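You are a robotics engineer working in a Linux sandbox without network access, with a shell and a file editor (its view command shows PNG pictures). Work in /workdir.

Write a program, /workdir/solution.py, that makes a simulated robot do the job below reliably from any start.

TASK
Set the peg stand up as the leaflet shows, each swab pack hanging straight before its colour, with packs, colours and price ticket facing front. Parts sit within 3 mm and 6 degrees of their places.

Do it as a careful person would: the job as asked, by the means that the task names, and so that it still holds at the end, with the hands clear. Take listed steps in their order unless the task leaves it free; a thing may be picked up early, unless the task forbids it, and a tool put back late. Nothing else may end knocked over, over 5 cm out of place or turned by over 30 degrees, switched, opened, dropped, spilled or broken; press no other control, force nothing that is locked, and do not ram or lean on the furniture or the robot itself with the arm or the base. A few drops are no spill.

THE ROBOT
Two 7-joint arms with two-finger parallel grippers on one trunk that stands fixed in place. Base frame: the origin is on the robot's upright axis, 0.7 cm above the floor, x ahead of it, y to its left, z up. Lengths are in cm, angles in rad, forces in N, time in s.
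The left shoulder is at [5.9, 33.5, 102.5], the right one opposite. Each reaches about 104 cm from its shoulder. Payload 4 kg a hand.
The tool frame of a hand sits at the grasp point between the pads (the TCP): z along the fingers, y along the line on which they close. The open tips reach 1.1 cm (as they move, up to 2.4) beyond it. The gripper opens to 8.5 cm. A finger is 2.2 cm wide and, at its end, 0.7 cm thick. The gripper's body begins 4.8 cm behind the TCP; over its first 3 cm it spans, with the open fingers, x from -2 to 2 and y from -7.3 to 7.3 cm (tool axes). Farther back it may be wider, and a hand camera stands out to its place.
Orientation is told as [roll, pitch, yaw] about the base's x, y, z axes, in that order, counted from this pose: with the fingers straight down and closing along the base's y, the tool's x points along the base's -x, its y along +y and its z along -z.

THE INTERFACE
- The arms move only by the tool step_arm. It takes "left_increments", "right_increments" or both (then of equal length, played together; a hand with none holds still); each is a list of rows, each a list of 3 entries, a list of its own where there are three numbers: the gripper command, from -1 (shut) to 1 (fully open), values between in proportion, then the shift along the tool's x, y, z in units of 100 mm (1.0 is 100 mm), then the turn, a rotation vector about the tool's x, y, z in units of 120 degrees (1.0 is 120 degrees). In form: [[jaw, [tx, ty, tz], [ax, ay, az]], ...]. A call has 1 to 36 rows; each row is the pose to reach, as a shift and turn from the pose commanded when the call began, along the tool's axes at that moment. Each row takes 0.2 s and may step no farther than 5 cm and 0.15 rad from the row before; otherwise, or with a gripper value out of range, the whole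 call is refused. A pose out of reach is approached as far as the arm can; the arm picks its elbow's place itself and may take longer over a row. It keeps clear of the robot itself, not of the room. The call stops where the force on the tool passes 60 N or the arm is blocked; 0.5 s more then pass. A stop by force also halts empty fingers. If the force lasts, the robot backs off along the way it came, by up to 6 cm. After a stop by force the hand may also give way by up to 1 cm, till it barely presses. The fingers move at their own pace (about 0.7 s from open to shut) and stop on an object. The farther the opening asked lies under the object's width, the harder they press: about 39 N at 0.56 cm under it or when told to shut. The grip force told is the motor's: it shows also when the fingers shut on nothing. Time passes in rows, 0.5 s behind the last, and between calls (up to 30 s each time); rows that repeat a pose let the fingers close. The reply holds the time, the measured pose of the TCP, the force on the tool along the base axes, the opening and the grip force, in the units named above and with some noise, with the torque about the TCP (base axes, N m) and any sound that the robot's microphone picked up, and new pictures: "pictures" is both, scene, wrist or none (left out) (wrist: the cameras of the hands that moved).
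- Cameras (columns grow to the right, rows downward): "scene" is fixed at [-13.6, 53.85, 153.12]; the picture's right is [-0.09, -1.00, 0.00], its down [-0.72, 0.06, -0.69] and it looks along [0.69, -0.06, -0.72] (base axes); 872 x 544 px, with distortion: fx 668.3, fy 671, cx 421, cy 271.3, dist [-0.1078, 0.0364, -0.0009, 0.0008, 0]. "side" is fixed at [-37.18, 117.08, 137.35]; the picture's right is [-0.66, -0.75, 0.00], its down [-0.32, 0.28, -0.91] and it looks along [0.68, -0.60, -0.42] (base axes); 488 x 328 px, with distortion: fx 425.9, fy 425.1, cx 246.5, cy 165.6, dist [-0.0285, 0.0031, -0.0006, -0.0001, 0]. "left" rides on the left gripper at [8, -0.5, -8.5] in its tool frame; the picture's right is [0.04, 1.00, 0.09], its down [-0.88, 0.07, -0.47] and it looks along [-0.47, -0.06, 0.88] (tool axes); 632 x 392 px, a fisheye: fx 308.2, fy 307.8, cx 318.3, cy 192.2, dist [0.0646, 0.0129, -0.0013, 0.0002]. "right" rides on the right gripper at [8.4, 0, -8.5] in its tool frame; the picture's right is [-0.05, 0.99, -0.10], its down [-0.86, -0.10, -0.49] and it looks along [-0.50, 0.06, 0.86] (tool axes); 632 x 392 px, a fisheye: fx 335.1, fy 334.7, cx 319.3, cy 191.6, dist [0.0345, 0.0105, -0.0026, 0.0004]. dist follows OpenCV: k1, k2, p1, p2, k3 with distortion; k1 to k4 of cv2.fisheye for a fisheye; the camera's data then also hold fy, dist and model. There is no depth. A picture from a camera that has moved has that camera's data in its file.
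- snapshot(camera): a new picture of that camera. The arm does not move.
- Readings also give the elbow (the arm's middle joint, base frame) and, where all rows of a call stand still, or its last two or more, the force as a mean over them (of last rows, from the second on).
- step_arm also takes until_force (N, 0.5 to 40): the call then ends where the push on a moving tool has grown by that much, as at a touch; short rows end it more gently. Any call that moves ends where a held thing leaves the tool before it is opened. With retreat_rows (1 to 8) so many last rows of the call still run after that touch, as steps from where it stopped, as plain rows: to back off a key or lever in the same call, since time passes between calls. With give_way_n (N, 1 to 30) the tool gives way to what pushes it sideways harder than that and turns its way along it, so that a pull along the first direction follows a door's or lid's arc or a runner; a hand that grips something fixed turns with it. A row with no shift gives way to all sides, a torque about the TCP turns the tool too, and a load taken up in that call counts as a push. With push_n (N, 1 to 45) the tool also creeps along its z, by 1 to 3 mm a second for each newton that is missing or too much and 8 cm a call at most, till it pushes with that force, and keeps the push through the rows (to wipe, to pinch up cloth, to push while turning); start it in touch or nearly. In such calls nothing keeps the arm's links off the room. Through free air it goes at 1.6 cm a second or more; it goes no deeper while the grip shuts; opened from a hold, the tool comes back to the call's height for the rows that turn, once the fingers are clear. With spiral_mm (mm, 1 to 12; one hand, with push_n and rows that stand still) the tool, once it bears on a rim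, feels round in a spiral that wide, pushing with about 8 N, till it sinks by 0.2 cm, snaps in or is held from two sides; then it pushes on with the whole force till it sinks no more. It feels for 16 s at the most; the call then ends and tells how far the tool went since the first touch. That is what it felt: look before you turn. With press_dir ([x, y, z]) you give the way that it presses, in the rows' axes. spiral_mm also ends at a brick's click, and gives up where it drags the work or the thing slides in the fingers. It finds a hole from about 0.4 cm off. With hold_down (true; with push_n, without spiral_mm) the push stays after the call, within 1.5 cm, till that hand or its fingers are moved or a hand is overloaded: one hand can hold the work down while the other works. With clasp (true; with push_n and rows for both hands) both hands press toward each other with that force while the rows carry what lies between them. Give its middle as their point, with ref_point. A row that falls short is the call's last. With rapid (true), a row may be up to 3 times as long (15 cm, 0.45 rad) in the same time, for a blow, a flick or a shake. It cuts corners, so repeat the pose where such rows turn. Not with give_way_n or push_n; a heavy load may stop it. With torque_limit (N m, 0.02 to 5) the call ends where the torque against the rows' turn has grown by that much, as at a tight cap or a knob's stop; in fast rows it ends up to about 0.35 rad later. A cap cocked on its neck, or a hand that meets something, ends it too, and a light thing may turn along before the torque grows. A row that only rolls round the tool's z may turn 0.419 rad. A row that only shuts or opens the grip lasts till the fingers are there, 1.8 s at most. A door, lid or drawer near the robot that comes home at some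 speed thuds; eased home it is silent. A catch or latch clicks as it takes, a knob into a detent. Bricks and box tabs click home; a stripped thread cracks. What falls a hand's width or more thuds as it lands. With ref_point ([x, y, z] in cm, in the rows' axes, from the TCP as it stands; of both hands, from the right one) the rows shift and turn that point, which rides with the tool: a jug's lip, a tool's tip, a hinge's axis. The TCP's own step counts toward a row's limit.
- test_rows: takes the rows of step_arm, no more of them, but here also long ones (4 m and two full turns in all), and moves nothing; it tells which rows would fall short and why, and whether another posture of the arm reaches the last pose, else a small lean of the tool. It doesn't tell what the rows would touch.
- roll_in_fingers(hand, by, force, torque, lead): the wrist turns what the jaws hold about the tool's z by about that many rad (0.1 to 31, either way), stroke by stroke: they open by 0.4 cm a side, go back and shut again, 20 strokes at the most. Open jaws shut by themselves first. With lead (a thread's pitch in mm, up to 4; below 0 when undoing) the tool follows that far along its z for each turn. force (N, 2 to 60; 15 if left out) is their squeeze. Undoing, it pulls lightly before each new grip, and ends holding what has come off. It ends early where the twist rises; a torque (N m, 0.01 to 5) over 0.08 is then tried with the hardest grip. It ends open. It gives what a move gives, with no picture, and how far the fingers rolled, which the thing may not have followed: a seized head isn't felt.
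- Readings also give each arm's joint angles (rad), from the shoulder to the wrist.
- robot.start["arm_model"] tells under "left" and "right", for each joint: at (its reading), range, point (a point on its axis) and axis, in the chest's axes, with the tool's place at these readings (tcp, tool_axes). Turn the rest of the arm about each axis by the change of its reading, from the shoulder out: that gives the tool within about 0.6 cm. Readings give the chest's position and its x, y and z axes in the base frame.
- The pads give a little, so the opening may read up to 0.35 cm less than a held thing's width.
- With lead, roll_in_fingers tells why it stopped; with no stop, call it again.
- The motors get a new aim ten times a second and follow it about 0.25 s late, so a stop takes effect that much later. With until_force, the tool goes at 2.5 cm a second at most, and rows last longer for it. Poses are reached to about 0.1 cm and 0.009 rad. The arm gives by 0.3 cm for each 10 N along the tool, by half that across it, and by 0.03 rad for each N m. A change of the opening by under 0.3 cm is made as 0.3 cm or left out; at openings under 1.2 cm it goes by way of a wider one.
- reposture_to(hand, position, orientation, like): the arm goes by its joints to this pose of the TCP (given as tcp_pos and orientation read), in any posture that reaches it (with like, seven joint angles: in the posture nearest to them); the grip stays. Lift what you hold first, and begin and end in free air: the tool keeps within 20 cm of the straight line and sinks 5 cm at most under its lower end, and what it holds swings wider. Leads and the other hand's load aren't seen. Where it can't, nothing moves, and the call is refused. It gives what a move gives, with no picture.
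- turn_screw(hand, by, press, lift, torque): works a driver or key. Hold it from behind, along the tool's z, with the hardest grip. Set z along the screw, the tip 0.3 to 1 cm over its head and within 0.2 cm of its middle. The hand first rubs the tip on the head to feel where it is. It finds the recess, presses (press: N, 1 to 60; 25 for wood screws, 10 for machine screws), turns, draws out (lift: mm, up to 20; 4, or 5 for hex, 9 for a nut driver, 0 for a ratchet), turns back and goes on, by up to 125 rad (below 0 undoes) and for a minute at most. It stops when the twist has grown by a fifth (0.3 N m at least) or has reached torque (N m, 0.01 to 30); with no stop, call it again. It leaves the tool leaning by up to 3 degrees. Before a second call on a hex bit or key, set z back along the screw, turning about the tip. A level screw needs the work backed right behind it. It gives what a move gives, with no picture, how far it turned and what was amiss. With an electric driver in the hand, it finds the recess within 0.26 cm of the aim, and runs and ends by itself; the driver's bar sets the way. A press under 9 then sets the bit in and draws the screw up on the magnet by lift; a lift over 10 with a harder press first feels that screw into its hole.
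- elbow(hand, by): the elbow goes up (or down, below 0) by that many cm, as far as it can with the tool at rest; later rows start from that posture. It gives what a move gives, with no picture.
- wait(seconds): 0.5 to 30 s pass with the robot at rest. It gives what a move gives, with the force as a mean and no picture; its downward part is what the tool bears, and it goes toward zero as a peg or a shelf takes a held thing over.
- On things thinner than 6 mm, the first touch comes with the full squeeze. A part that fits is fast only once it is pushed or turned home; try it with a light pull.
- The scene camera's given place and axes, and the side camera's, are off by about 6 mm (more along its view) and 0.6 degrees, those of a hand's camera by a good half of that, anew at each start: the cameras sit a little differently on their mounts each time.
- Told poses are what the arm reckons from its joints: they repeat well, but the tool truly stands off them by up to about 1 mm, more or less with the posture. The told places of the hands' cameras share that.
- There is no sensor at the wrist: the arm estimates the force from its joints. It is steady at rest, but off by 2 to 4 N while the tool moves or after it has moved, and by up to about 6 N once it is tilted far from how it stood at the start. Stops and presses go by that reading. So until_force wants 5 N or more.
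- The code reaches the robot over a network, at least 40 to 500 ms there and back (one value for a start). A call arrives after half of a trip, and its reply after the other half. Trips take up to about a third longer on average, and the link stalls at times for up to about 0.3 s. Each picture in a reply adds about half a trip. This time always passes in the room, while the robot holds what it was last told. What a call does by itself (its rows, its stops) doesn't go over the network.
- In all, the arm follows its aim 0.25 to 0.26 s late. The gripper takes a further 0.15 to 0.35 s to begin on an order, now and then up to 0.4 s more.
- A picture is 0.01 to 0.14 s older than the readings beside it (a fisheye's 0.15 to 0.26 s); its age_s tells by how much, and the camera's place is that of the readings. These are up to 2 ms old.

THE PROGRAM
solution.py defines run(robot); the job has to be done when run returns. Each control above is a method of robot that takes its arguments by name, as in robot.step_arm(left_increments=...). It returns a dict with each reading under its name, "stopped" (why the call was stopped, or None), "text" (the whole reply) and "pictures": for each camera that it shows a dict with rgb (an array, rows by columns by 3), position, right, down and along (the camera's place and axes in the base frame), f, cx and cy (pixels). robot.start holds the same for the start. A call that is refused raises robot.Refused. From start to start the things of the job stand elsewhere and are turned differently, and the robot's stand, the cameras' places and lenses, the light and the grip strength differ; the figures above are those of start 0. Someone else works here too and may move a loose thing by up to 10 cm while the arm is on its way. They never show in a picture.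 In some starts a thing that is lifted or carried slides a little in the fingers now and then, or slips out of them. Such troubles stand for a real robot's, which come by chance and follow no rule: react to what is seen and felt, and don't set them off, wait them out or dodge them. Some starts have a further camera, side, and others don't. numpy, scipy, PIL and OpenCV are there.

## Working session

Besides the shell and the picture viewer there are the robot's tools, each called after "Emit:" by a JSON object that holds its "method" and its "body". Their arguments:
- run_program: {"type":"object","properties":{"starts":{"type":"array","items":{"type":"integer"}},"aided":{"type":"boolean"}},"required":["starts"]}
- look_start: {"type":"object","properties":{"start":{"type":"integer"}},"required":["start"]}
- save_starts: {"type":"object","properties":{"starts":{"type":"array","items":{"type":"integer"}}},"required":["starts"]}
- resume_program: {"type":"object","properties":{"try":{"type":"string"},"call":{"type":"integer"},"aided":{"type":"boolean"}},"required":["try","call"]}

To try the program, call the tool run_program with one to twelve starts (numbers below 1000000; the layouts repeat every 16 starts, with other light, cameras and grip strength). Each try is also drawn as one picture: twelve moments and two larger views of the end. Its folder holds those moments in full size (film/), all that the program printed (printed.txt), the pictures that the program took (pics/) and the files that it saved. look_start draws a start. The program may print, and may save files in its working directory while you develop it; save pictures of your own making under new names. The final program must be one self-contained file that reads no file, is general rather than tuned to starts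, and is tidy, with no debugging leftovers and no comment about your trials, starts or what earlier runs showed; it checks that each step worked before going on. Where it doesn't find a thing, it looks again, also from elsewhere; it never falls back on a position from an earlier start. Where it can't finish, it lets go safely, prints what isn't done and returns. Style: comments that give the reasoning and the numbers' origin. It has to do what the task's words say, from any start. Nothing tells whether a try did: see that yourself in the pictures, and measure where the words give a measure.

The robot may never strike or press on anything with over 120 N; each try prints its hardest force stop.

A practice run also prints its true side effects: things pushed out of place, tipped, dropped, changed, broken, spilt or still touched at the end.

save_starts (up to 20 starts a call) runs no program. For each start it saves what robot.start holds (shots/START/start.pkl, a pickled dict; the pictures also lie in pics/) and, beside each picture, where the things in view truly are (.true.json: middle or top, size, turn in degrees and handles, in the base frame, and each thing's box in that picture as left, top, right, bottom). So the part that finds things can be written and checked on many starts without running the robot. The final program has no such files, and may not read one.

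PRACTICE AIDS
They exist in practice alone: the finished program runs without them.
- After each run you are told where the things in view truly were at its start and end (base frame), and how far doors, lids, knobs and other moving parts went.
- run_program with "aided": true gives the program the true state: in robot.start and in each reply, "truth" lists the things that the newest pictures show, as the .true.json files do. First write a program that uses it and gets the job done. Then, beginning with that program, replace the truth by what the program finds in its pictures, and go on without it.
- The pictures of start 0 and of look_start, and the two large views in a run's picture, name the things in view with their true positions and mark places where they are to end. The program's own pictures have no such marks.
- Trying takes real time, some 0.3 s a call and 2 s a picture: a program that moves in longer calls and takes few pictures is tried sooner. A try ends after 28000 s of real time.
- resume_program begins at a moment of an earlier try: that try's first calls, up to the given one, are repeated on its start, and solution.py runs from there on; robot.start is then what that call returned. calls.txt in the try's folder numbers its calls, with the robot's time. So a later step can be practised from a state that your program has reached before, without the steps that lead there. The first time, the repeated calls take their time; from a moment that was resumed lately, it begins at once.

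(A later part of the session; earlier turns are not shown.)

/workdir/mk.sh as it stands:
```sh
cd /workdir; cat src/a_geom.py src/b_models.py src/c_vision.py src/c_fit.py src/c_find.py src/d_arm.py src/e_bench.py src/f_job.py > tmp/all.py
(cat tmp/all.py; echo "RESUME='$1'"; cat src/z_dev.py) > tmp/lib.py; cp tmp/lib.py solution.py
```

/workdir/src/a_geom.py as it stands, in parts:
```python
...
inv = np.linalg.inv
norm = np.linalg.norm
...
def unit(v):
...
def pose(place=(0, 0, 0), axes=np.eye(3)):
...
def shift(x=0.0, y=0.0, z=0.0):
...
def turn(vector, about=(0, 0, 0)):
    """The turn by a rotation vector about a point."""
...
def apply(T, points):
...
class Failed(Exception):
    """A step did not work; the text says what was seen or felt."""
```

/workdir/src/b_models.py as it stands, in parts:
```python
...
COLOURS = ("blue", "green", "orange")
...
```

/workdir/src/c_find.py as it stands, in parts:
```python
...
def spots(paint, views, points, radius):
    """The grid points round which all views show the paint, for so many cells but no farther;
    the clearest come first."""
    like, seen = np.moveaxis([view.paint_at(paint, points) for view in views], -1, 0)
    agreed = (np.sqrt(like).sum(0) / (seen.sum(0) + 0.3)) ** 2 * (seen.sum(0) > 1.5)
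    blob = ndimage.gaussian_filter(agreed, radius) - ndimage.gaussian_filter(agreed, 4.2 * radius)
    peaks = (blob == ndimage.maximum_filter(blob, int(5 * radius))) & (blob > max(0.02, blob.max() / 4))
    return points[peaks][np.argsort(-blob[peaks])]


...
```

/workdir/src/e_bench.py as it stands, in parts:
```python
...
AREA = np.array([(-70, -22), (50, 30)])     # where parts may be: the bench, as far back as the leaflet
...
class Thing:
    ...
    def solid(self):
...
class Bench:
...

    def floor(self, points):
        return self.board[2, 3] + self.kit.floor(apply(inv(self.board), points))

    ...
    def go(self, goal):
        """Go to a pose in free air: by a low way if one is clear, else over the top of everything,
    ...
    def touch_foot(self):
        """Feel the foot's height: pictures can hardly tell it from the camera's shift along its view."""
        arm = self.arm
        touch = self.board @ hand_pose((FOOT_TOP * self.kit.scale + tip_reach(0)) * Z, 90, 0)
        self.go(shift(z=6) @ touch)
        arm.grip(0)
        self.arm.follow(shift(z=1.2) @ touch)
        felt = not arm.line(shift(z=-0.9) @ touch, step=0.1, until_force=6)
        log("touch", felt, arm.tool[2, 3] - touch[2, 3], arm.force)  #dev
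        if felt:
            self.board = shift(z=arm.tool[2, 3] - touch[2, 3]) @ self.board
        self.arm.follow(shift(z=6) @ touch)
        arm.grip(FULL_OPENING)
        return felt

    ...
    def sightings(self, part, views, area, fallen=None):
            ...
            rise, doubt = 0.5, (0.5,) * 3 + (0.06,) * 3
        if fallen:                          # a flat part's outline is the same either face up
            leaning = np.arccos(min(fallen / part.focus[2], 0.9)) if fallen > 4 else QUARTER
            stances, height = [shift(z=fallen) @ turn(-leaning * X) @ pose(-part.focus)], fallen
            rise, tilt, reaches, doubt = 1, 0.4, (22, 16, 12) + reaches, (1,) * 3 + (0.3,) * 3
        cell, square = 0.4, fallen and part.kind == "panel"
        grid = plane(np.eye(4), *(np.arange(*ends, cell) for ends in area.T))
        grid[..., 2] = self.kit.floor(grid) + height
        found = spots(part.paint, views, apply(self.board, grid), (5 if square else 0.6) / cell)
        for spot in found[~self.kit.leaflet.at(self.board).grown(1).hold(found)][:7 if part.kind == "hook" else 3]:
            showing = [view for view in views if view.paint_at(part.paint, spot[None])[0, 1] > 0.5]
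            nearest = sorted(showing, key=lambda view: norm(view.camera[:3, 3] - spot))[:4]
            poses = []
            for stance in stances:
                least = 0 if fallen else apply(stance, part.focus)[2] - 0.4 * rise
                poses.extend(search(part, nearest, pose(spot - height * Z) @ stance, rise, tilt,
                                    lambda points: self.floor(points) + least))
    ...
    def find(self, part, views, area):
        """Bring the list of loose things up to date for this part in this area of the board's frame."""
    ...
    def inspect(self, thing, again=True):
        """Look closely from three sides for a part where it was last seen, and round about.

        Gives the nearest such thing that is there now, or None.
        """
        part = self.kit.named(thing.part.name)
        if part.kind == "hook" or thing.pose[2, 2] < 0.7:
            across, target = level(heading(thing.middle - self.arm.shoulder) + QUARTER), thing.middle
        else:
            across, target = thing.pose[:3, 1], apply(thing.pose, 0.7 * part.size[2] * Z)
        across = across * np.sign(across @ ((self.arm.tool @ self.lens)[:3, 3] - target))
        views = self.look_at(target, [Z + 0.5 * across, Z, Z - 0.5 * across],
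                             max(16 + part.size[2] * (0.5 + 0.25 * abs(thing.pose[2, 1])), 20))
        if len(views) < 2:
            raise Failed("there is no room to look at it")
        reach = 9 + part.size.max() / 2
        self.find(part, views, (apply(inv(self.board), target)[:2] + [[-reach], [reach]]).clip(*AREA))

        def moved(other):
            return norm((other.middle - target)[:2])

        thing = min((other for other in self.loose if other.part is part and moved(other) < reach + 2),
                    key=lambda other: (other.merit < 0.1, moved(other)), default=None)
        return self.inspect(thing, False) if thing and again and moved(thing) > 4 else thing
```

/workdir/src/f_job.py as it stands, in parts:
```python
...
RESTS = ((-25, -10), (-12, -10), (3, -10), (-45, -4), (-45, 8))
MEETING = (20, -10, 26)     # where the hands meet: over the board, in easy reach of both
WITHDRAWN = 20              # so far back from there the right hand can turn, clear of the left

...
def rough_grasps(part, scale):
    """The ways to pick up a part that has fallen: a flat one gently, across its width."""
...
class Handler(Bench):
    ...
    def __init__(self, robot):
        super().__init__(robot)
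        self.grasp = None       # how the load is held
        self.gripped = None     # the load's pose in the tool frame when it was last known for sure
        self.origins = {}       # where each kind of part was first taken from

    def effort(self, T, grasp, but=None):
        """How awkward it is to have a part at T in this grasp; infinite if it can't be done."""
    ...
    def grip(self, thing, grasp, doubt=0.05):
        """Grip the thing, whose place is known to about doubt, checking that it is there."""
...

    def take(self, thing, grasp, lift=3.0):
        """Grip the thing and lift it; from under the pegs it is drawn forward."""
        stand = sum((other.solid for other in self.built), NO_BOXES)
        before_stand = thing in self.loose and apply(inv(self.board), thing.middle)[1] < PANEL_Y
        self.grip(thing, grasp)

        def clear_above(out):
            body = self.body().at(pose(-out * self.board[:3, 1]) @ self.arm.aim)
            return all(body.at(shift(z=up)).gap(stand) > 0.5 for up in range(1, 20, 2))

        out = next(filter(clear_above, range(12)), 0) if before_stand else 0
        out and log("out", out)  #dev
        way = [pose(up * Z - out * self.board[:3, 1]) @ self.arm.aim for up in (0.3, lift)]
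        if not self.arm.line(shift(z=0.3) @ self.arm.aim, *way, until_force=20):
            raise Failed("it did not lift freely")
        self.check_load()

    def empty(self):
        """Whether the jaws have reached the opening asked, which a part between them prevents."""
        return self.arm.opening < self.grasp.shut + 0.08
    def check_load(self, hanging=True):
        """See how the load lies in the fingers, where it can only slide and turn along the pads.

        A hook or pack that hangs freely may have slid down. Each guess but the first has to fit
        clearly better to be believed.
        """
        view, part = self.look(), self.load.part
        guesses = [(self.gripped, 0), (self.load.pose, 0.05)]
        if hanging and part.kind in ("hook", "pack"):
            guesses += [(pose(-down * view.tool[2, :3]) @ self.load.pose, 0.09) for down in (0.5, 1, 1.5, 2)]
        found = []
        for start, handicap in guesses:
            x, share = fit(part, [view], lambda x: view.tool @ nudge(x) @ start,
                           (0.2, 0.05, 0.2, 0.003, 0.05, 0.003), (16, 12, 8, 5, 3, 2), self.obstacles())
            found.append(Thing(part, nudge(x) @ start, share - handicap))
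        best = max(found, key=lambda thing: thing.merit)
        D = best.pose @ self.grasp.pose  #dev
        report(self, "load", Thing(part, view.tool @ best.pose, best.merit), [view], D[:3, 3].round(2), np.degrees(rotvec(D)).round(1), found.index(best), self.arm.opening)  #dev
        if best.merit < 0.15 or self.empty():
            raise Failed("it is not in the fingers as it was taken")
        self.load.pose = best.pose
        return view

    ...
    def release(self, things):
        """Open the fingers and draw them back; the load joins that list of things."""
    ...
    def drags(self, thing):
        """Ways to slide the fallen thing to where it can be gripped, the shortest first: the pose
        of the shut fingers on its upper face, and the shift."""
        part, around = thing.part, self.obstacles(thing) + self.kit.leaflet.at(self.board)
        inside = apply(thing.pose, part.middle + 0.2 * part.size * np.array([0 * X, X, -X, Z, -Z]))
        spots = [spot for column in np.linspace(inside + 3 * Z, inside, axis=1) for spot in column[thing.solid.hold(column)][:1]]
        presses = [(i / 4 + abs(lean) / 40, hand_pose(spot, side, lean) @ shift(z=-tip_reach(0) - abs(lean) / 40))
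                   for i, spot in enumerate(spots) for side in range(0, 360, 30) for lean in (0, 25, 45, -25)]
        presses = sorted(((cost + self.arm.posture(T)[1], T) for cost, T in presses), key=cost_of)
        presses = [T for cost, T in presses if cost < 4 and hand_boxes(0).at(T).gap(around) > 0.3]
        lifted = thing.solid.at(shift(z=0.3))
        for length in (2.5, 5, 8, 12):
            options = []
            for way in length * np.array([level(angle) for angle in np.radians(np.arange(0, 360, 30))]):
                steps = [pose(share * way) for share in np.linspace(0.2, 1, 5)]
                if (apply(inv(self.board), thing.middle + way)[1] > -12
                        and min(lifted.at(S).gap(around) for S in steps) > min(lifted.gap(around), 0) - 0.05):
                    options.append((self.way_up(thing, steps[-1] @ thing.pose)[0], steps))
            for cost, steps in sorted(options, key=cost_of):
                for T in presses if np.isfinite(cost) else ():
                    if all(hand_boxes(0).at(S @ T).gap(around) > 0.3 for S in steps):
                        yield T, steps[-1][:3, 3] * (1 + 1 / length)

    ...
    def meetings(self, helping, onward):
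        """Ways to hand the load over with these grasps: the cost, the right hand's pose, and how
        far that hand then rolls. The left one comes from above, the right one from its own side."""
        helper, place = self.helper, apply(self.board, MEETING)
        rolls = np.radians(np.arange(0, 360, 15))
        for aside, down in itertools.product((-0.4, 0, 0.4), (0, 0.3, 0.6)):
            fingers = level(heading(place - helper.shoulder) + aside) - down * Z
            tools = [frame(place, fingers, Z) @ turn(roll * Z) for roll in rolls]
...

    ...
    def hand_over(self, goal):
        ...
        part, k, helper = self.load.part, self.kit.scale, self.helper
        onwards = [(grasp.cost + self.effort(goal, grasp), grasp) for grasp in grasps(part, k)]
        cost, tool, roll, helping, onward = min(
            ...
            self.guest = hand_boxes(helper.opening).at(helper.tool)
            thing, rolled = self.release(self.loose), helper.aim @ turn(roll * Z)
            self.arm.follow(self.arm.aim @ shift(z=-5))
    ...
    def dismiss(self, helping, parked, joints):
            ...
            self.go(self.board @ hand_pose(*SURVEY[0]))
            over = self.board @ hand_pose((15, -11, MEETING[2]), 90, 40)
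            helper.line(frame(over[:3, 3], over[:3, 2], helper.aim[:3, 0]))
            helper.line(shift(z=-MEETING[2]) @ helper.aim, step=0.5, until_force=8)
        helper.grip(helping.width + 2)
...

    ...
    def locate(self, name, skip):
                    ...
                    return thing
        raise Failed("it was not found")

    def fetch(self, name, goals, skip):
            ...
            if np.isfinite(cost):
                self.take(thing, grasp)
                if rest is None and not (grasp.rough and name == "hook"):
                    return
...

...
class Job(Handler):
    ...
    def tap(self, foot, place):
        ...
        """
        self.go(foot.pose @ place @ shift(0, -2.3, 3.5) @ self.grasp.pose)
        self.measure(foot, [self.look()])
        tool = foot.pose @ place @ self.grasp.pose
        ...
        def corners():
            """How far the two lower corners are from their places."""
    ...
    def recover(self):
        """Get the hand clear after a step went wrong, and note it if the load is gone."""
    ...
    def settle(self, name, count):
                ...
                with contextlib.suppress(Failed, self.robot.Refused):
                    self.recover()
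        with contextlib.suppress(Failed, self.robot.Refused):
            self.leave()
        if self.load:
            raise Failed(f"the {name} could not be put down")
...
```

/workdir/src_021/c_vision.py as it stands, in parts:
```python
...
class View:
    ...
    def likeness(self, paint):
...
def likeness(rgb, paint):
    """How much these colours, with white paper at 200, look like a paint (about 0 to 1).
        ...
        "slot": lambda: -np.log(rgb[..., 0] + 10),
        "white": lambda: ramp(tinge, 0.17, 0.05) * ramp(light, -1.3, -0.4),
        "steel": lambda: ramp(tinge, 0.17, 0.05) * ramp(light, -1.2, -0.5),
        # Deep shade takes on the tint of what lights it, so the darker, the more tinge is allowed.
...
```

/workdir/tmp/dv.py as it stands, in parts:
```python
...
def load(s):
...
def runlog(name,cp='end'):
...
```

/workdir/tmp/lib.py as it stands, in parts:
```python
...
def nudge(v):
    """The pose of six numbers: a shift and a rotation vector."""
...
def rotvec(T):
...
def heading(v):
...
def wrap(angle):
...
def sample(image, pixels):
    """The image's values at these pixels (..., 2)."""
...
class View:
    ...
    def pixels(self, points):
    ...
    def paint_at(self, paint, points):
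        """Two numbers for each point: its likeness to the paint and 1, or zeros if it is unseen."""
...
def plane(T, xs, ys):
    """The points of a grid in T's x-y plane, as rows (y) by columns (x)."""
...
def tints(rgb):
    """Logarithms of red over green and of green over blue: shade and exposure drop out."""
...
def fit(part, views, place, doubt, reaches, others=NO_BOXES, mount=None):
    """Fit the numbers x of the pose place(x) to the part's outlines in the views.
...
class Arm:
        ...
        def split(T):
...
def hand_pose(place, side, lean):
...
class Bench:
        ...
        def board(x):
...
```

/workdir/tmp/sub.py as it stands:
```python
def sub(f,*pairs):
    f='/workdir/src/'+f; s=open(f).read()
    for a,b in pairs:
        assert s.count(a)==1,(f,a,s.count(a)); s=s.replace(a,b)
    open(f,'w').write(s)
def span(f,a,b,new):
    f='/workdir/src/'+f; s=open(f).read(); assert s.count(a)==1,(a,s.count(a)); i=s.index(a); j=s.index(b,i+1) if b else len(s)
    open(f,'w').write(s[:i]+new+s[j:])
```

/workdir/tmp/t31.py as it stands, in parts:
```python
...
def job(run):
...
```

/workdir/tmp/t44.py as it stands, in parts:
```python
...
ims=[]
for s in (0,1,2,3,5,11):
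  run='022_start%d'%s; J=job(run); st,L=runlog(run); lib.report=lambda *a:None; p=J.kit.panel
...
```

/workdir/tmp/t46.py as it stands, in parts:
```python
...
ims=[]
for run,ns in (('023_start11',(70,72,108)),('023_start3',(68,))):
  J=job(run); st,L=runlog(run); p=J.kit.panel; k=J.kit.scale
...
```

View /workdir/tmp/a.jpg

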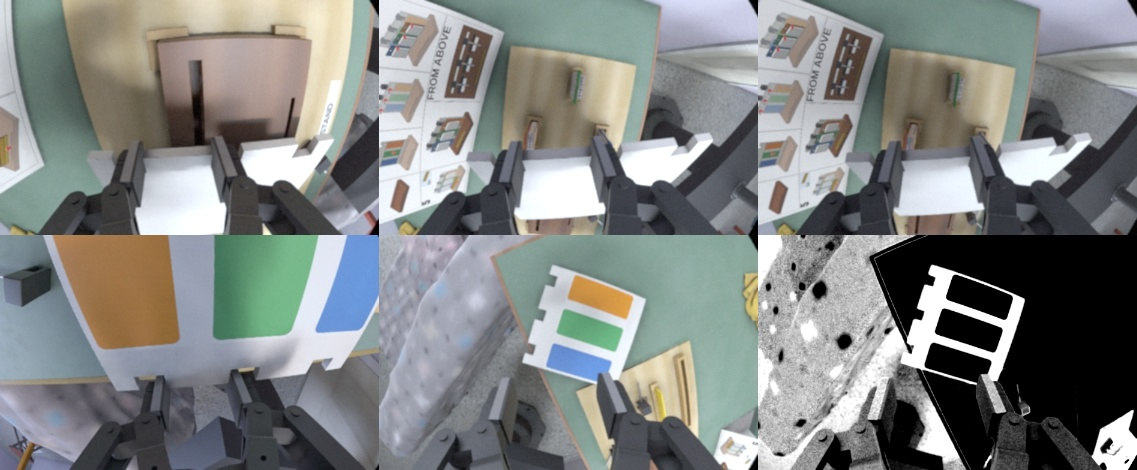

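```bash
cd /workdir/tmp && cat > e7.py <<'E'
from sub import *
sub('a_geom.py',('''the text says what was seen or felt."""
''','''the text says what was seen or felt."""


class Hopeless(Failed):
    """The same, where another attempt would go just the same way."""
'''))
sub('c_vision.py',('''        "steel": lambda''','''        "striped": lambda: np.max([likeness(rgb, one) for one in ("white",) + COLOURS], 0),
        "steel": lambda'''))
sub('c_find.py',('''    blob = ndimage.gaussian_filter(agreed, radius) - ndimage.gaussian_filter(agreed, 4.2 * radius)
''','''    blob = np.subtract(*(ndimage.gaussian_filter(agreed, k * radius, mode="constant") for k in (1, 4.2)))
'''))
sub('e_bench.py',('spots(part.paint, views,','spots("striped" if square else part.paint, views,'),
('''        return self.inspect(thing, False) if''','''        if thing and thing.merit > 0.12:
            self.kit.keep_leaflet_behind(apply(inv(self.board), thing.solid.corners()))
        return self.inspect(thing, False) if'''))
sub('b_models.py',('''    def floor(self, points):''','''    def keep_leaflet_behind(self, points):
        """The leaflet's place is a safe guess, which gives way to what is seen to lie there."""
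        local = apply(inv(self.leaflet.poses[0]), points[points[:, 0] > -15])
        self.leaflet.poses[0] @= shift(y=np.max(local[:, 1] + self.leaflet.halves[0, 1] + 1, initial=0))

    def floor(self, points):'''.replace('self.leaflet.poses[0] @= shift','self.leaflet.poses = self.leaflet.poses @ shift')))
sub('f_job.py',('''for down in (0.5, 1, 1.5, 2)]
''','''for down in (0.5, 1, 1.5, 2)]
        if self.grasp.rough and part.kind == "panel":
            guesses += [(turn(droop * Y, 1.8 * Z) @ self.gripped, 0.05) for droop in np.arange(-1.2, 1.2, 0.08)]
'''),('''A hook or pack that hangs freely may have slid down. Each guess but the first has to fit
        clearly better to be believed.''','''A hook or pack that hangs freely may have slid down, and a panel that is held flat may
        droop. Each guess but the first has to fit clearly better to be believed.'''),
('''                self.take(thing, grasp)
''','''                self.take(thing, grasp, 16 if grasp.rough and name == "panel" else 3)   # it may droop
'''),('def take(self, thing, grasp, lift=3.0):','def take(self, thing, grasp, lift):'),
('''        onwards = [(grasp''','''        self.grasp.pose = inv(self.load.pose)
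        onwards = [(grasp'''),
('self.release(self.loose), helper.aim @ turn(roll * Z)','self.release(self.loose), pose(helper.aim[:3, 3], tool[:3, :3]) @ turn(roll * Z)'),
('raise Failed("it was not found")','raise Hopeless("it was not found")'),
('''                    self.recover()
        with contextlib''','''                    self.recover()
                if isinstance(trouble, Hopeless):
                    break
        with contextlib'''),
('''        self.go(foot.pose @ place @ shift(0, -2.3, 3.5) @ self.grasp.pose)
''','''        # The ticket comes from the front, under the packs.
        self.go(foot.pose @ place @ shift(0, -2.3 * (self.load.part.kind == "ticket"), 3.5) @ self.grasp.pose)
'''),
('''                if (apply(inv(self.board), thing.middle + way)[1] > -12
''','''                if (apply(inv(self.board), thing.middle + way)[1] > -12
                        and not any(norm(start - thing.middle) < 1.5 and tried @ unit(way) > 0.8 for start, tried in self.dragged)
'''),('''            arm.grip(0)
            self.go(press''','''            self.dragged.append((thing.middle, unit(way)))
            arm.grip(0)
            self.go(press'''),('''first taken from
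''','''first taken from
        self.dragged = []       # from where, and which way, things were dragged: once is enough
'''))
E
python3 e7.py; cd ..; sh mk.sh drop:panel:quit1; cd tmp; python3 t44.py | sed 's/np.float64//g' ; cat > t47.py <<'E'
from t31 import *
run='023_start11'; J=job(run); st,L=runlog(run); lib.report=lambda *a:None; p=J.kit.panel
V=[e['v'] for e in L if 'locate' in e['tag'] and 'look_at' not in e['tag']][:12]; J.loose=[x for x in J.loose if x.part.kind!='panel']; J.fell={'panel':X}
for W in (V,[e['v'] for e in L if 121<e['n']<127]):
  J.find(p,W,AREA); print(len(W),[(x.merit,x.middle) for x in J.loose if x.part.kind=='panel'])
E
python3 t47.py
```

```text
0 [((0.32), (0.94), array([-0.09,  0.06, -0.17]), -49, 103)] -49.0 103 6
    up inf 1.3333333333333333 0.6270422769213795 1.2936439514160156
0 [((0.18), (0.85), array([-0.14,  0.11, -0.11]), -49, 103)] -49.0 103 14
1 [((0.28), (0.95), array([ 0.09, -0.09, -0.04]), 20, 94)] 20.0 94 7
    up 0.7480908827315998 0.0 0.3018360634979198 1.626863956451416
1 [((0.31), (0.87), array([ 0.04, -0.06, -0.04]), 20, 94)] 20.0 94 17
2 [((0.53), (0.92), array([-0.14,  0.09, -0.08]), -4, 90)] -4.0 90 7
    up 0.26857898817085557 0.0 0.35191711089666566 1.8639817237854004
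2 [((0.48), (0.86), array([-0.15,  0.13, -0.02]), -4, 89)] -4.0 90 14
3 [((0.33), (0.88), array([-0.1,  0. ,  0. ]), 110, 100)] 110.0 101 6
    up 0.9953559789560953 0.0 0.34995624794527824 1.7270698547363281
3 [((0.31), (0.89), array([-0.09, -0.03,  0.02]), 110, 100)] 110.0 101 9
5 [] -34.0 107 6
5 [] -34.0 107 20
11 [((0.54), (0.87), array([-0.15, -0.05, -0.17]), 38, 90)] 38.0 90 7
    up 0.924915519582436 0.0 0.28866338789716883 2.0219523906707764
11 [((0.53), (0.88), array([-0.13, -0.05,  0.06]), 38, 89)] 38.0 90 11
12 [(np.float64(0.3577468686389816), array([ 6.74, 80.6 , 74.03]))]
1 []
```

```bash
cd /workdir/tmp && cat > t48.py <<'E'
from dv import *
import glob
for d in sorted(glob.glob('/workdir/runs/02*')+glob.glob('/workdir/runs/014*')):
    st,L=runlog(d.split('/')[-1],'board'); V=[e['v'] for e in L[:6]]; P=[t for t in st['loose'] if t[0]=='panel'][0][1]; out=[]
    for pts in (plane(st['board']@shift(z=-.9),np.arange(-16,-8),np.arange(15,19)).reshape(-1,3),plane(st['board'],np.arange(12,15),np.arange(-3,3)).reshape(-1,3),apply(P,[(x,0,15.5) for x in range(-7,8)])):
        c=np.array([np.median(sample(v.rgb*200/v.white,v.pixels(pts)),0) for v in V if v.paint_at('white',pts)[:,1].min()>.5]); t=tints(c); g=np.hypot(t[:,0]+.015,t[:,1]+.025)
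        out.append('%s tinge %.2f-%.2f'%(np.median(t,0),g.min(),g.max()))
    print(d[-11:],*out)
E
python3 t48.py
```

```text
/014_start1 [-0.24  0.01] tinge 0.23-0.24 [0.1  0.26] tinge 0.29-0.41 [-0.02 -0.03] tinge 0.01-0.01Traceback (most recent call last):
  File "/workdir/tmp/t48.py", line 6, in <module>
    c=np.array([np.median(sample(v.rgb*200/v.white,v.pixels(pts)),0) for v in V if v.paint_at('white',pts)[:,1].min()>.5]); t=tints(c); g=np.hypot(t[:,0]+.015,t[:,1]+.025)
                                                                                                                                                   ~^^^^^
IndexError: too many indices for array: array is 1-dimensional, but 2 were indexed
```

```bash
cd /workdir/tmp && sed -i 's/\[:,1\].min()>.5\]);/[:,1].mean()>.7] or [[1,1,1]]);/' t48.py && python3 t48.py
```

```text
/014_start1 [-0.24  0.01] tinge 0.23-0.24 [0.1  0.26] tinge 0.29-0.41 [-0.02 -0.06] tinge 0.01-0.04
014_start14 [-0.17  0.06] tinge 0.08-0.19 [0.11 0.23] tinge 0.26-0.44 [ 0. -0.] tinge 0.03-0.03
/014_start3 [-0.15 -0.01] tinge 0.13-0.14 [0.16 0.24] tinge 0.29-0.36 [ 0.02 -0.06] tinge 0.04-0.05
/014_start4 [-0.16  0.08] tinge 0.18-0.19 [0.11 0.17] tinge 0.23-0.37 [-0.02  0.01] tinge 0.03-0.04
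/014_start7 [-0.18  0.07] tinge 0.19-0.19 [0.1 0.2] tinge 0.24-0.46 [-0.03 -0.  ] tinge 0.02-0.04
/014_start8 [-0.19 -0.02] tinge 0.18-0.19 [0.11 0.21] tinge 0.24-0.33 [-0.01 -0.01] tinge 0.01-0.03
020_start11 [-0.21  0.06] tinge 0.21-0.22 [0.1  0.21] tinge 0.25-0.35 [-0.02  0.  ] tinge 0.01-0.04
020_start12 [-0.21  0.1 ] tinge 0.23-0.24 [0.13 0.18] tinge 0.24-0.32 [ 0.01 -0.02] tinge 0.01-0.03
021_start13 [-0.19  0.1 ] tinge 0.21-0.22 [0.12 0.21] tinge 0.25-0.32 [-0.01 -0.  ] tinge 0.02-0.03
021_start15 [-0.23  0.04] tinge 0.21-0.23 [0.09 0.2 ] tinge 0.22-0.37 [-0.04 -0.02] tinge 0.02-0.04
/021_start8 [-0.19 -0.02] tinge 0.18-0.18 [0.12 0.23] tinge 0.24-0.31 [-0.01 -0.  ] tinge 0.02-0.03
/022_start0 [-0.13  0.05] tinge 0.14-0.15 [0.18 0.25] tinge 0.33-0.43 [0.01 0.  ] tinge 0.03-0.06
/022_start1 [-0.23  0.02] tinge 0.22-0.23 [0.09 0.27] tinge 0.31-0.41 [-0.02 -0.04] tinge 0.01-0.03
022_start11 [-0.22  0.05] tinge 0.21-0.22 [0.1 0.2] tinge 0.24-0.36 [-0.03  0.02] tinge 0.04-0.04
/022_start2 [-0.14  0.07] tinge 0.15-0.16 [0.1  0.23] tinge 0.27-0.35 [ 0.   -0.02] tinge 0.02-0.03
/022_start3 [-0.16 -0.02] tinge 0.15-0.16 [0.14 0.25] tinge 0.28-0.35 [-0.   -0.06] tinge 0.04-0.04
/022_start5 [-0.13  0.01] tinge 0.11-0.12 [0.13 0.16] tinge 0.23-0.26 [ 0. -0.] tinge 0.03-0.05
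/023_start0 [-0.14  0.06] tinge 0.14-0.15 [0.18 0.26] tinge 0.33-0.46 [0.01 0.01] tinge 0.04-0.06
/023_start1 [-0.23  0.03] tinge 0.22-0.23 [0.1  0.27] tinge 0.32-0.42 [-0.01 -0.04] tinge 0.02-0.02
023_start11 [-0.22  0.06] tinge 0.22-0.23 [0.1  0.21] tinge 0.25-0.36 [-0.03  0.02] tinge 0.05-0.05
/023_start3 [-0.16 -0.02] tinge 0.15-0.16 [0.14 0.25] tinge 0.28-0.35 [ 0.   -0.06] tinge 0.04-0.04
```

```bash
cd /workdir && sed -i 's/"white": lambda: ramp(tinge, 0.17, 0.05)/"white": lambda: ramp(tinge, 0.13, 0.055)/' src/c_vision.py && sh mk.sh drop:panel:quit1 && cd tmp && sed -i 's/for s in (0,1,2,3,5,11)/for s in (0,5)/' t44.py && python3 t44.py | sed 's/np.float64//g'
```

```text
0 [((0.35), (0.94), array([-0.08,  0.06, -0.17]), -49, 103)] -49.0 103 7
    up inf 1.3333333333333333 0.6270422769213795 1.4480130672454834
0 [((0.21), (0.85), array([-0.14,  0.11, -0.1 ]), -49, 103)] -49.0 103 12
5 [] -34.0 107 7
5 [((0.15), (0.81), array([-0.03,  0.11, -0.07]), -34, 107)] -34.0 107 13
```

Emit:
{"method": "run_program", "body": {"starts": [3,11,5,6], "aided": true}}

```text
start 3: the program ran to its end; ended at 295 s after 115 calls; force stops 0; side effects: none; picture: runs/024_start3/film.png
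truly, at the start (base frame, cm): back panel middle [46.5, 70.4, 80.8], turned 129.0 degrees; peg hook middle [23.4, 73.1, 72.8], turned -164.0 degrees; blue swab pack middle [59.7, 28.1, 77.1], turned -51.0 degrees; peg hook middle [64.6, 50.0, 73.7], turned 19.0 degrees; green swab pack middle [72.0, 24.3, 77.1], turned -51.0 degrees; peg hook middle [44.7, 35.2, 73.7], turned -23.0 degrees; orange swab pack middle [70.6, 37.0, 77.1], turned -51.0 degrees; price ticket middle [41.0, 66.0, 73.8], turned 129.0 degrees; stand foot middle [54.4, 46.7, 73.1], turned -51.0 degrees; peg stand board middle [54.4, 46.7, 72.7], turned -51.0 degrees
truly, at the end (base frame, cm): back panel middle [57.0, 48.7, 81.3], turned -51.0 degrees; peg hook middle [23.4, 73.1, 72.8], turned -164.0 degrees; blue swab pack middle [59.7, 28.1, 77.1], turned -51.0 degrees; peg hook middle [62.5, 48.7, 73.7], turned 5.0 degrees; green swab pack middle [72.0, 24.3, 77.1], turned -51.0 degrees; peg hook middle [44.8, 35.2, 73.7], turned -23.0 degrees; orange swab pack middle [70.6, 37.0, 77.1], turned -51.0 degrees; price ticket middle [41.0, 66.0, 73.8], turned 129.0 degrees; stand foot middle [54.4, 46.7, 73.1], turned -51.0 degrees; peg stand board middle [54.4, 46.7, 72.7], turned -51.0 degrees
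panel: the arm dropped it (dev)
The peg stand is set up.

start 11: the program ran to its end; ended at 256 s after 115 calls; force stops 0; side effects: none; picture: runs/024_start11/film.png
truly, at the start (base frame, cm): back panel middle [32.0, 75.0, 83.2], turned 130.0 degrees; peg hook middle [24.6, 55.2, 75.7], turned 2.0 degrees; blue swab pack middle [52.0, 32.6, 79.4], turned -46.0 degrees; peg hook middle [22.9, 72.4, 75.7], turned -138.0 degrees; green swab pack middle [65.1, 29.4, 79.4], turned -46.0 degrees; peg hook middle [33.3, 46.2, 75.7], turned -91.0 degrees; orange swab pack middle [62.7, 42.8, 79.4], turned -46.0 degrees; price ticket middle [29.4, 70.9, 75.8], turned 134.0 degrees; stand foot middle [44.9, 51.7, 75.1], turned -46.0 degrees; peg stand board middle [44.9, 51.7, 74.7], turned -46.0 degrees
truly, at the end (base frame, cm): back panel middle [47.4, 54.1, 83.8], turned -46.0 degrees; peg hook middle [24.6, 55.2, 75.7], turned 2.0 degrees; blue swab pack middle [52.0, 32.6, 79.4], turned -47.0 degrees; peg hook middle [22.9, 72.4, 75.7], turned -138.0 degrees; green swab pack middle [65.1, 29.4, 79.4], turned -46.0 degrees; peg hook middle [33.1, 46.0, 75.7], turned -90.0 degrees; orange swab pack middle [62.7, 42.8, 79.4], turned -46.0 degrees; price ticket middle [29.4, 70.9, 75.8], turned 134.0 degrees; stand foot middle [44.9, 51.7, 75.1], turned -46.0 degrees; peg stand board middle [44.9, 51.7, 74.7], turned -46.0 degrees; peg stand leaflet middle [80.4, 57.0, 86.2], turned -58.0 degrees
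panel: the arm dropped it (dev)
The peg stand is set up.

start 5: the program ran to its end; ended at 307 s after 118 calls; force stops 0; side effects: pegs panel is still touched; picture: runs/024_start5/film.png
truly, at the start (base frame, cm): back panel middle [48.0, 71.9, 82.3], turned 129.0 degrees; peg hook middle [32.4, 72.9, 74.6], turned 24.0 degrees; blue swab pack middle [61.2, 29.7, 78.7], turned -51.0 degrees; peg hook middle [31.1, 51.8, 73.5], turned -73.0 degrees; green swab pack middle [73.5, 25.8, 78.7], turned -51.0 degrees; peg hook middle [63.4, 56.0, 75.2], turned -148.0 degrees; orange swab pack middle [72.1, 38.5, 78.7], turned -51.0 degrees; price ticket middle [42.6, 67.5, 75.3], turned 129.0 degrees; stand foot middle [55.9, 48.2, 74.7], turned -51.0 degrees; peg stand board middle [55.9, 48.2, 74.2], turned -51.0 degrees
truly, at the end (base frame, cm): back panel middle [60.4, 37.5, 89.1], turned -133.0 degrees; peg hook middle [32.4, 72.9, 74.6], turned 24.0 degrees; blue swab pack middle [61.2, 29.7, 78.7], turned -51.0 degrees; peg hook middle [31.1, 51.8, 73.5], turned -73.0 degrees; green swab pack middle [73.5, 25.8, 78.7], turned -51.0 degrees; peg hook middle [63.9, 57.9, 75.2], turned -128.0 degrees; orange swab pack middle [72.1, 38.5, 78.7], turned -51.0 degrees; price ticket middle [42.6, 67.5, 75.3], turned 129.0 degrees; stand foot middle [55.9, 48.2, 74.7], turned -51.0 degrees; peg stand board middle [55.9, 48.2, 74.2], turned -51.0 degrees; peg stand leaflet middle [91.4, 57.5, 85.9], turned -53.0 degrees
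panel: the arm dropped it (dev)
panel: the right hand did not close on it
panel: the right hand did not close on it
panel: the right hand did not close on it
panel: the right hand did not close on it
Stopped: the panel could not be put down
Not done: panel

start 6: the program ran to its end; ended at 269 s after 114 calls; force stops 0; side effects: none; picture: runs/024_start6/film.png
truly, at the start (base frame, cm): back panel middle [48.8, 72.9, 82.0], turned 129.0 degrees; peg hook middle [34.7, 81.5, 73.0], turned -70.0 degrees; blue swab pack middle [62.3, 29.7, 78.3], turned -51.0 degrees; peg hook middle [26.6, 69.2, 74.7], turned -112.0 degrees; green swab pack middle [74.8, 25.7, 78.3], turned -51.0 degrees; peg hook middle [39.4, 43.7, 73.0], turned -67.0 degrees; orange swab pack middle [73.4, 38.8, 78.3], turned -51.0 degrees; price ticket middle [43.3, 68.4, 74.8], turned 129.0 degrees; stand foot middle [56.9, 48.7, 74.2], turned -51.0 degrees; peg stand board middle [56.9, 48.7, 73.7], turned -51.0 degrees
truly, at the end (base frame, cm): back panel middle [59.3, 50.6, 82.6], turned -51.0 degrees; peg hook middle [34.7, 81.5, 73.0], turned -70.0 degrees; blue swab pack middle [62.3, 29.7, 78.3], turned -51.0 degrees; peg hook middle [26.6, 69.2, 74.7], turned -112.0 degrees; green swab pack middle [74.8, 25.7, 78.3], turned -51.0 degrees; peg hook middle [39.4, 43.7, 73.0], turned -67.0 degrees; orange swab pack middle [73.4, 38.8, 78.3], turned -51.0 degrees; price ticket middle [43.3, 68.3, 74.8], turned 129.0 degrees; stand foot middle [56.9, 48.7, 74.2], turned -51.0 degrees; peg stand board middle [56.9, 48.7, 73.7], turned -51.0 degrees
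truly, parts that move: brown carton left bottom flap turns from 90 (shut) to 0 (open) degrees: 0 at the start, 0 to 0 on the way, 0 at the end; brown carton left wall turns from 90 (shut) to 0 (open) degrees: 2 at the start, 2 to 2 on the way, 2 at the end; brown carton left top flap turns from 90 (shut) to 0 (open) degrees: 0 at the start, 0 to 0 on the way, 0 at the end
panel: the arm dropped it (dev)
The peg stand is set up.
```

```bash
cd /workdir; sed -n '/DROPPED/,$p' runs/024_start5/dbg.txt | grep -vE '^ +\[|plan |found (hook|.*pack|ticket)|reposture|chosen' | cut -c1-190 | head -19; cd tmp; cat t28.py;  python3 t28.py 024_start5 69 80
```

```text
[45 103s] DROPPED panel 22 27 [-3.214  2.788  6.984]
[47 107s] TROUBLE panel the arm dropped it (dev)
[49 109s] ===== panel 1
[55 117s] #10 found panel m0.61 [-1.18 10.34  2.83] [86.7 28.  28.1] 0.921 [0.61, 0.61, 0.61] ERR [-0.2   0.    0.08] yaw -15/-15.0 tilt 90/90
[61 131s] #11 found panel m0.57 [-1.13 10.39  2.74] [86.8 28.1 27.9] 0.897 [0.57, 0.57, 0.57] ERR [-0.17  0.04 -0.03] yaw -15/-15.0 tilt 90/90
[64 144s] #12 hover panel m1.00 [-0.98 10.37  2.73] [86.8 28.  27.9] 0.912 [0.514] 0.8 [ 0.081 -0.128 -0.008] ERR [-0.02  0.02 -0.04] yaw -15/-15.0 tilt 90/90
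[65 152s]    >> stopped in row 31 (left hand): the force on the to []
[65 152s] grazed [0.    0.071 0.046]
[67 155s] gripped 4.19 4.179 [-0.8  0.8 -0.8]
[69 162s] #13 load panel m0.74 [ 0.04  8.86 11.03] [61.5 20.  31.7] [ 0.87 -0.05  0.2 ] [  0.2 -26.2  -0. ] 12 4.19 ERR [-0.09 -0.02 -0.13] yaw -15/-15.0 tilt 64/64
[69 162s] hand over 0.634 60.0 [[-1.0, 0.3, -0.1, 20.0], [-0.1, 0.0, 1.0, -10.0], [0.3, 1.0, 0.0, 26.0]]
[69 162s] low way 17 30.053
[71 169s] #14 load panel m0.38 [24.36 -1.44 39.23] [102.4 -89.2 -41.6] [-1.14  0.08  1.  ] [-0.3 54.4  0.1] 22 4.19 ERR [ 6.64  1.06 13.86] yaw -133/-133.0 tilt 129/1
[77 187s] helper 0.0 0.743 [-0.5 -0.9  5.9]
[80 199s] TROUBLE panel the right hand did not close on it
[81 200s] ===== panel 2
[81 200s] hand over 0.82 105.0 [[-0.9, -0.5, -0.1, 20.0], [-0.1, -0.1, 1.0, -10.0], [-0.5, 0.9, 0.0, 26.0]]
[81 200s] low way 3 30.592
[83 204s] #15 load panel m0.42 [26.23 -1.39 30.86] [ 96.7 -84.5 -47.1] [-0.03 -0.01 -0.09] [-0.1  1.9  0.1] 1 4.19 ERR [ 8.79  1.2  12.78] yaw -133/-133.0 tilt 122/11
from dv import *
st,L=runlog(sys.argv[1]); a,b=map(int,sys.argv[2:4]); E=[e for e in L if a<=e['n']<=b]; print([e['n'] for e in E])
tile([show(e['v']) for e in E][:6],3,'a.jpg')
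[69, 71, 76]
```

View /workdir/tmp/a.jpg

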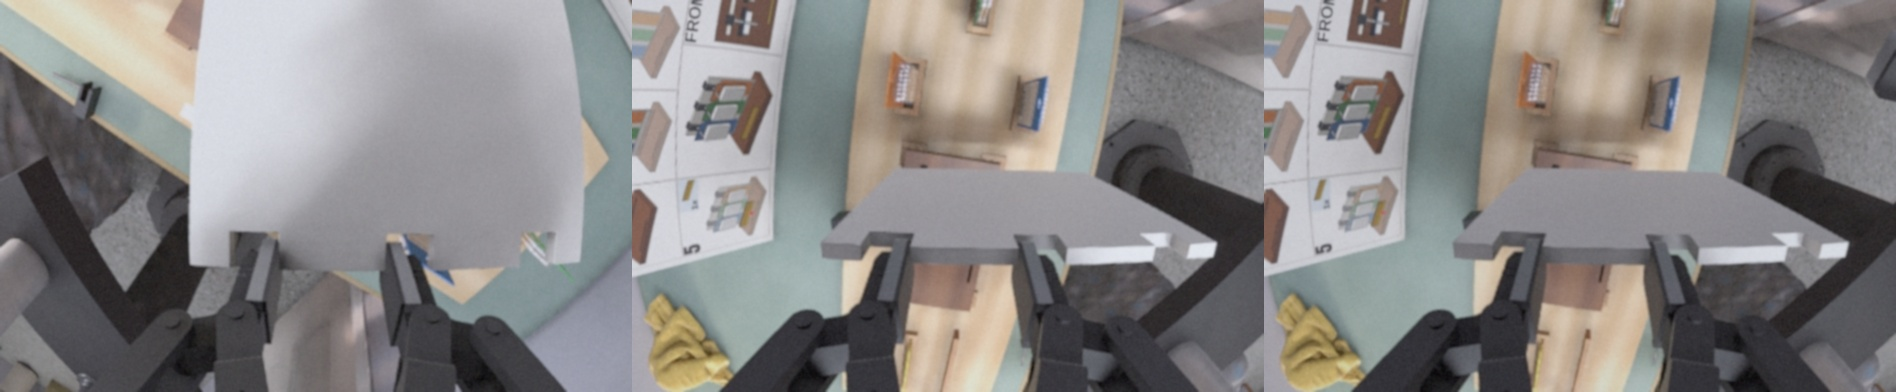

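```bash
cd /workdir/tmp && cat > e8.py <<'E'
from sub import *
sub('f_job.py',('''            guesses += [(turn(droop * Y, 1.8 * Z) @ self.gripped, 0.05) for droop in np.arange(-1.2, 1.2, 0.08)]
''','''            guesses += [(self.gripped @ turn(droop * X, (part.size[2] - 0.7) * Z), 0.05) for droop in np.arange(-2, 2, 0.08)]
'''),('''MEETING = (20, -10, 26)     # where the hands meet: over the board, in easy reach of both
''','''# The hands meet over the board in easy reach of both: over the bare foot, or beside the stand.
MEETINGS = ((0, -5, 26), (20, -10, 26))
'''),('apply(self.board, MEETING)','apply(self.board, MEETINGS[bool(self.built)])'),
('hand_pose((15, -11, MEETING[2]), 90, 40)','hand_pose((15, -11, 26) if self.built else MEETINGS[0], 90, 40)'),('shift(z=-MEETING[2])','shift(z=self.board[2, 3] - over[2, 3])'),
('''        self.check_load()
        parked, joints''','''        self.check_load()
        if norm(rotvec(self.load.pose @ self.grasp.pose)) > 0.3:
            raise Failed("it has turned in the fingers")
        parked, joints'''),('16 if grasp.rough and name','22 if grasp.rough and name'))
E
python3 e8.py; cd ..; sh mk.sh; cd tmp; cat > t46.py <<'E'
from t31 import *
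for run,ns in (('023_start11',(70,72)),('024_start5',(69,71,83))):
  J=job(run); st,L=runlog(run); p=J.kit.panel; k=J.kit.scale; g=None
  for n in ns:
    e=[e for e in L if e['n']==n][0]; v=e['v']; t=[t for t in e['truth'] if 'panel' in t['name']][0]
    g=g or min(rough_grasps(p,k),key=lambda g:9*g.cost+norm(apply(v.tool@inv(g.pose),p.middle)-t['centre'])+abs(wrap(heading((v.tool@inv(g.pose))[:3,0])-np.radians(t['yaw']))))
    out=[]
    for a in np.arange(-2,2,.08):
        start=inv(g.pose)@turn(a*X,(p.size[2]-.7)*Z)
        x,share=fit(p,[v],lambda x:v.tool@nudge(x)@start,(0.2, 0.05, 0.2, 0.003, 0.05, 0.003), (16, 12, 8, 5, 3, 2)); T=v.tool@nudge(x)@start
        out.append((round(float(share),2),round(np.degrees(np.arccos(T[2,2]))),round(float(norm(apply(T,p.middle)-t['centre'])),1)))
    print(n,t['tilt'],*sorted(out)[::-1][:6])
E
python3 t46.py
```

```text
70 79 (0.83, 79, 0.4) (0.83, 79, 0.4) (0.83, 79, 0.4) (0.82, 80, 0.3) (0.59, 96, 2.4) (0.57, 91, 1.6)
72 55 (0.66, 55, 0.4) (0.65, 55, 0.3) (0.43, 65, 1.4) (0.41, 141, 12.0) (0.4, 143, 12.2) (0.39, 147, 12.4)
69 64 (0.8, 64, 0.2) (0.79, 64, 0.2) (0.79, 64, 0.2) (0.79, 64, 0.2) (0.79, 64, 0.2) (0.5, 68, 0.4)
71 1 (0.81, 2, 0.1) (0.81, 2, 0.1) (0.79, 2, 0.1) (0.77, 2, 0.2) (0.46, 148, 16.2) (0.44, 152, 16.2)
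83 11 (0.79, 11, 0.0) (0.79, 11, 0.0) (0.79, 11, 0.0) (0.79, 11, 0.0) (0.49, 142, 16.1) (0.43, 137, 16.0)
```

```bash
cd /workdir && cat > final.sh <<'E'
cd /workdir; sh mk.sh; (cat src/0_head.py; grep -v '#dev$' tmp/all.py) > solution.py; python3 -c "import ast;ast.parse(open('/workdir/solution.py').read())"; wc solution.py
E
cat > src/0_head.py <<'E'
"""Sets up the peg stand: panel, hooks, swab packs and price ticket, in the leaflet's order.

The left hand does the job by its own camera. Each part has a model of boxes, whose outlines are
fitted to the pictures: on the bench, in the fingers and on the stand. The last millimetres go by
touch. A part that has fallen is looked for and taken anew, if need be with the right hand's help.
"""
E
sh final.sh; sh mk.sh; cat tmp/fin.py
```

```text
 1856 12701 97875 solution.py
# fin.py glob : final true offsets from nominal (board axes, cm) + digest of the log
import sys,pickle,glob,re,numpy as np
np.set_printoptions(precision=2,suppress=True,linewidth=200)
for d in sorted(glob.glob('/workdir/runs/'+sys.argv[1])):
    st,_,k,*_=pickle.load(open(d+'/cp_end.pkl','rb')); B=st['board'].copy(); L=pickle.load(open(d+'/log.pkl','rb')); T={}
    for e in L:
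        for t in e['truth']:
            if t['name']=='stand foot': B[:3,3]=np.array(t['centre'])-(0,0,1.3*k)
            x=((np.array(t['centre'])-B[:3,3])@B[:3,:3])
            if t['name']!='peg hook': T[t['name']]=t
            elif x[2]>15 and e is not None and 'review' in e['tag']: T['hook%d'%round(x[0]/6.3)]=t
    s=''
    for n,nom in (('back panel',(0,3.5,10.1)),('hook-1',(-6.6,1,18.1)),('hook0',(0,1,18.1)),('hook1',(6.6,1,18.1)),('blue swab pack',0),('green swab pack',0),('orange swab pack',0),('price ticket',(0,-4.8,3.3))):
        if n not in T: continue
        x=(np.array(T[n]['centre'])-B[:3,3])@B[:3,:3]; nom=nom or (6.6*np.clip(round(x[0]/6.3),-1,1),.24,12.57); o=x-np.array(nom)*k
        yaw=(T[n]['yaw']-np.degrees(np.arctan2(B[1,0],B[0,0]))+180)%360-180
        s+=' %s'%n[:2]+('--' if abs(o).max()>3 else '(%.0f,%.0f,%.0f;y%.0f t%s)'%(*(o*10).round()+0,round(yaw)+0,T[n]['tilt']))
    txt=open(d+'/dbg.txt').read(); g=''
    for l in txt.split('\n'):
        w=l.split()[2:]
        if not w: continue
        if w[0]=='=====': g+=' '+w[1][:2]+':'
        elif w[0] in('blocked','entered'): g+=w[0][0]
        elif w[0]=='tap': g+='T%.1f'%float(w[1])
        elif w[0]=='thread': g+='t' if w[1]=='True' else 'x'
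        elif w[0]=='AGAIN': g+='A'
        elif w[0]=='TROUBLE': g+='!'
        elif w[0]=='chosen' and w[3]!='None': g+='R'
    print(d.split('/')[-1],s,'\n     ',g)
```

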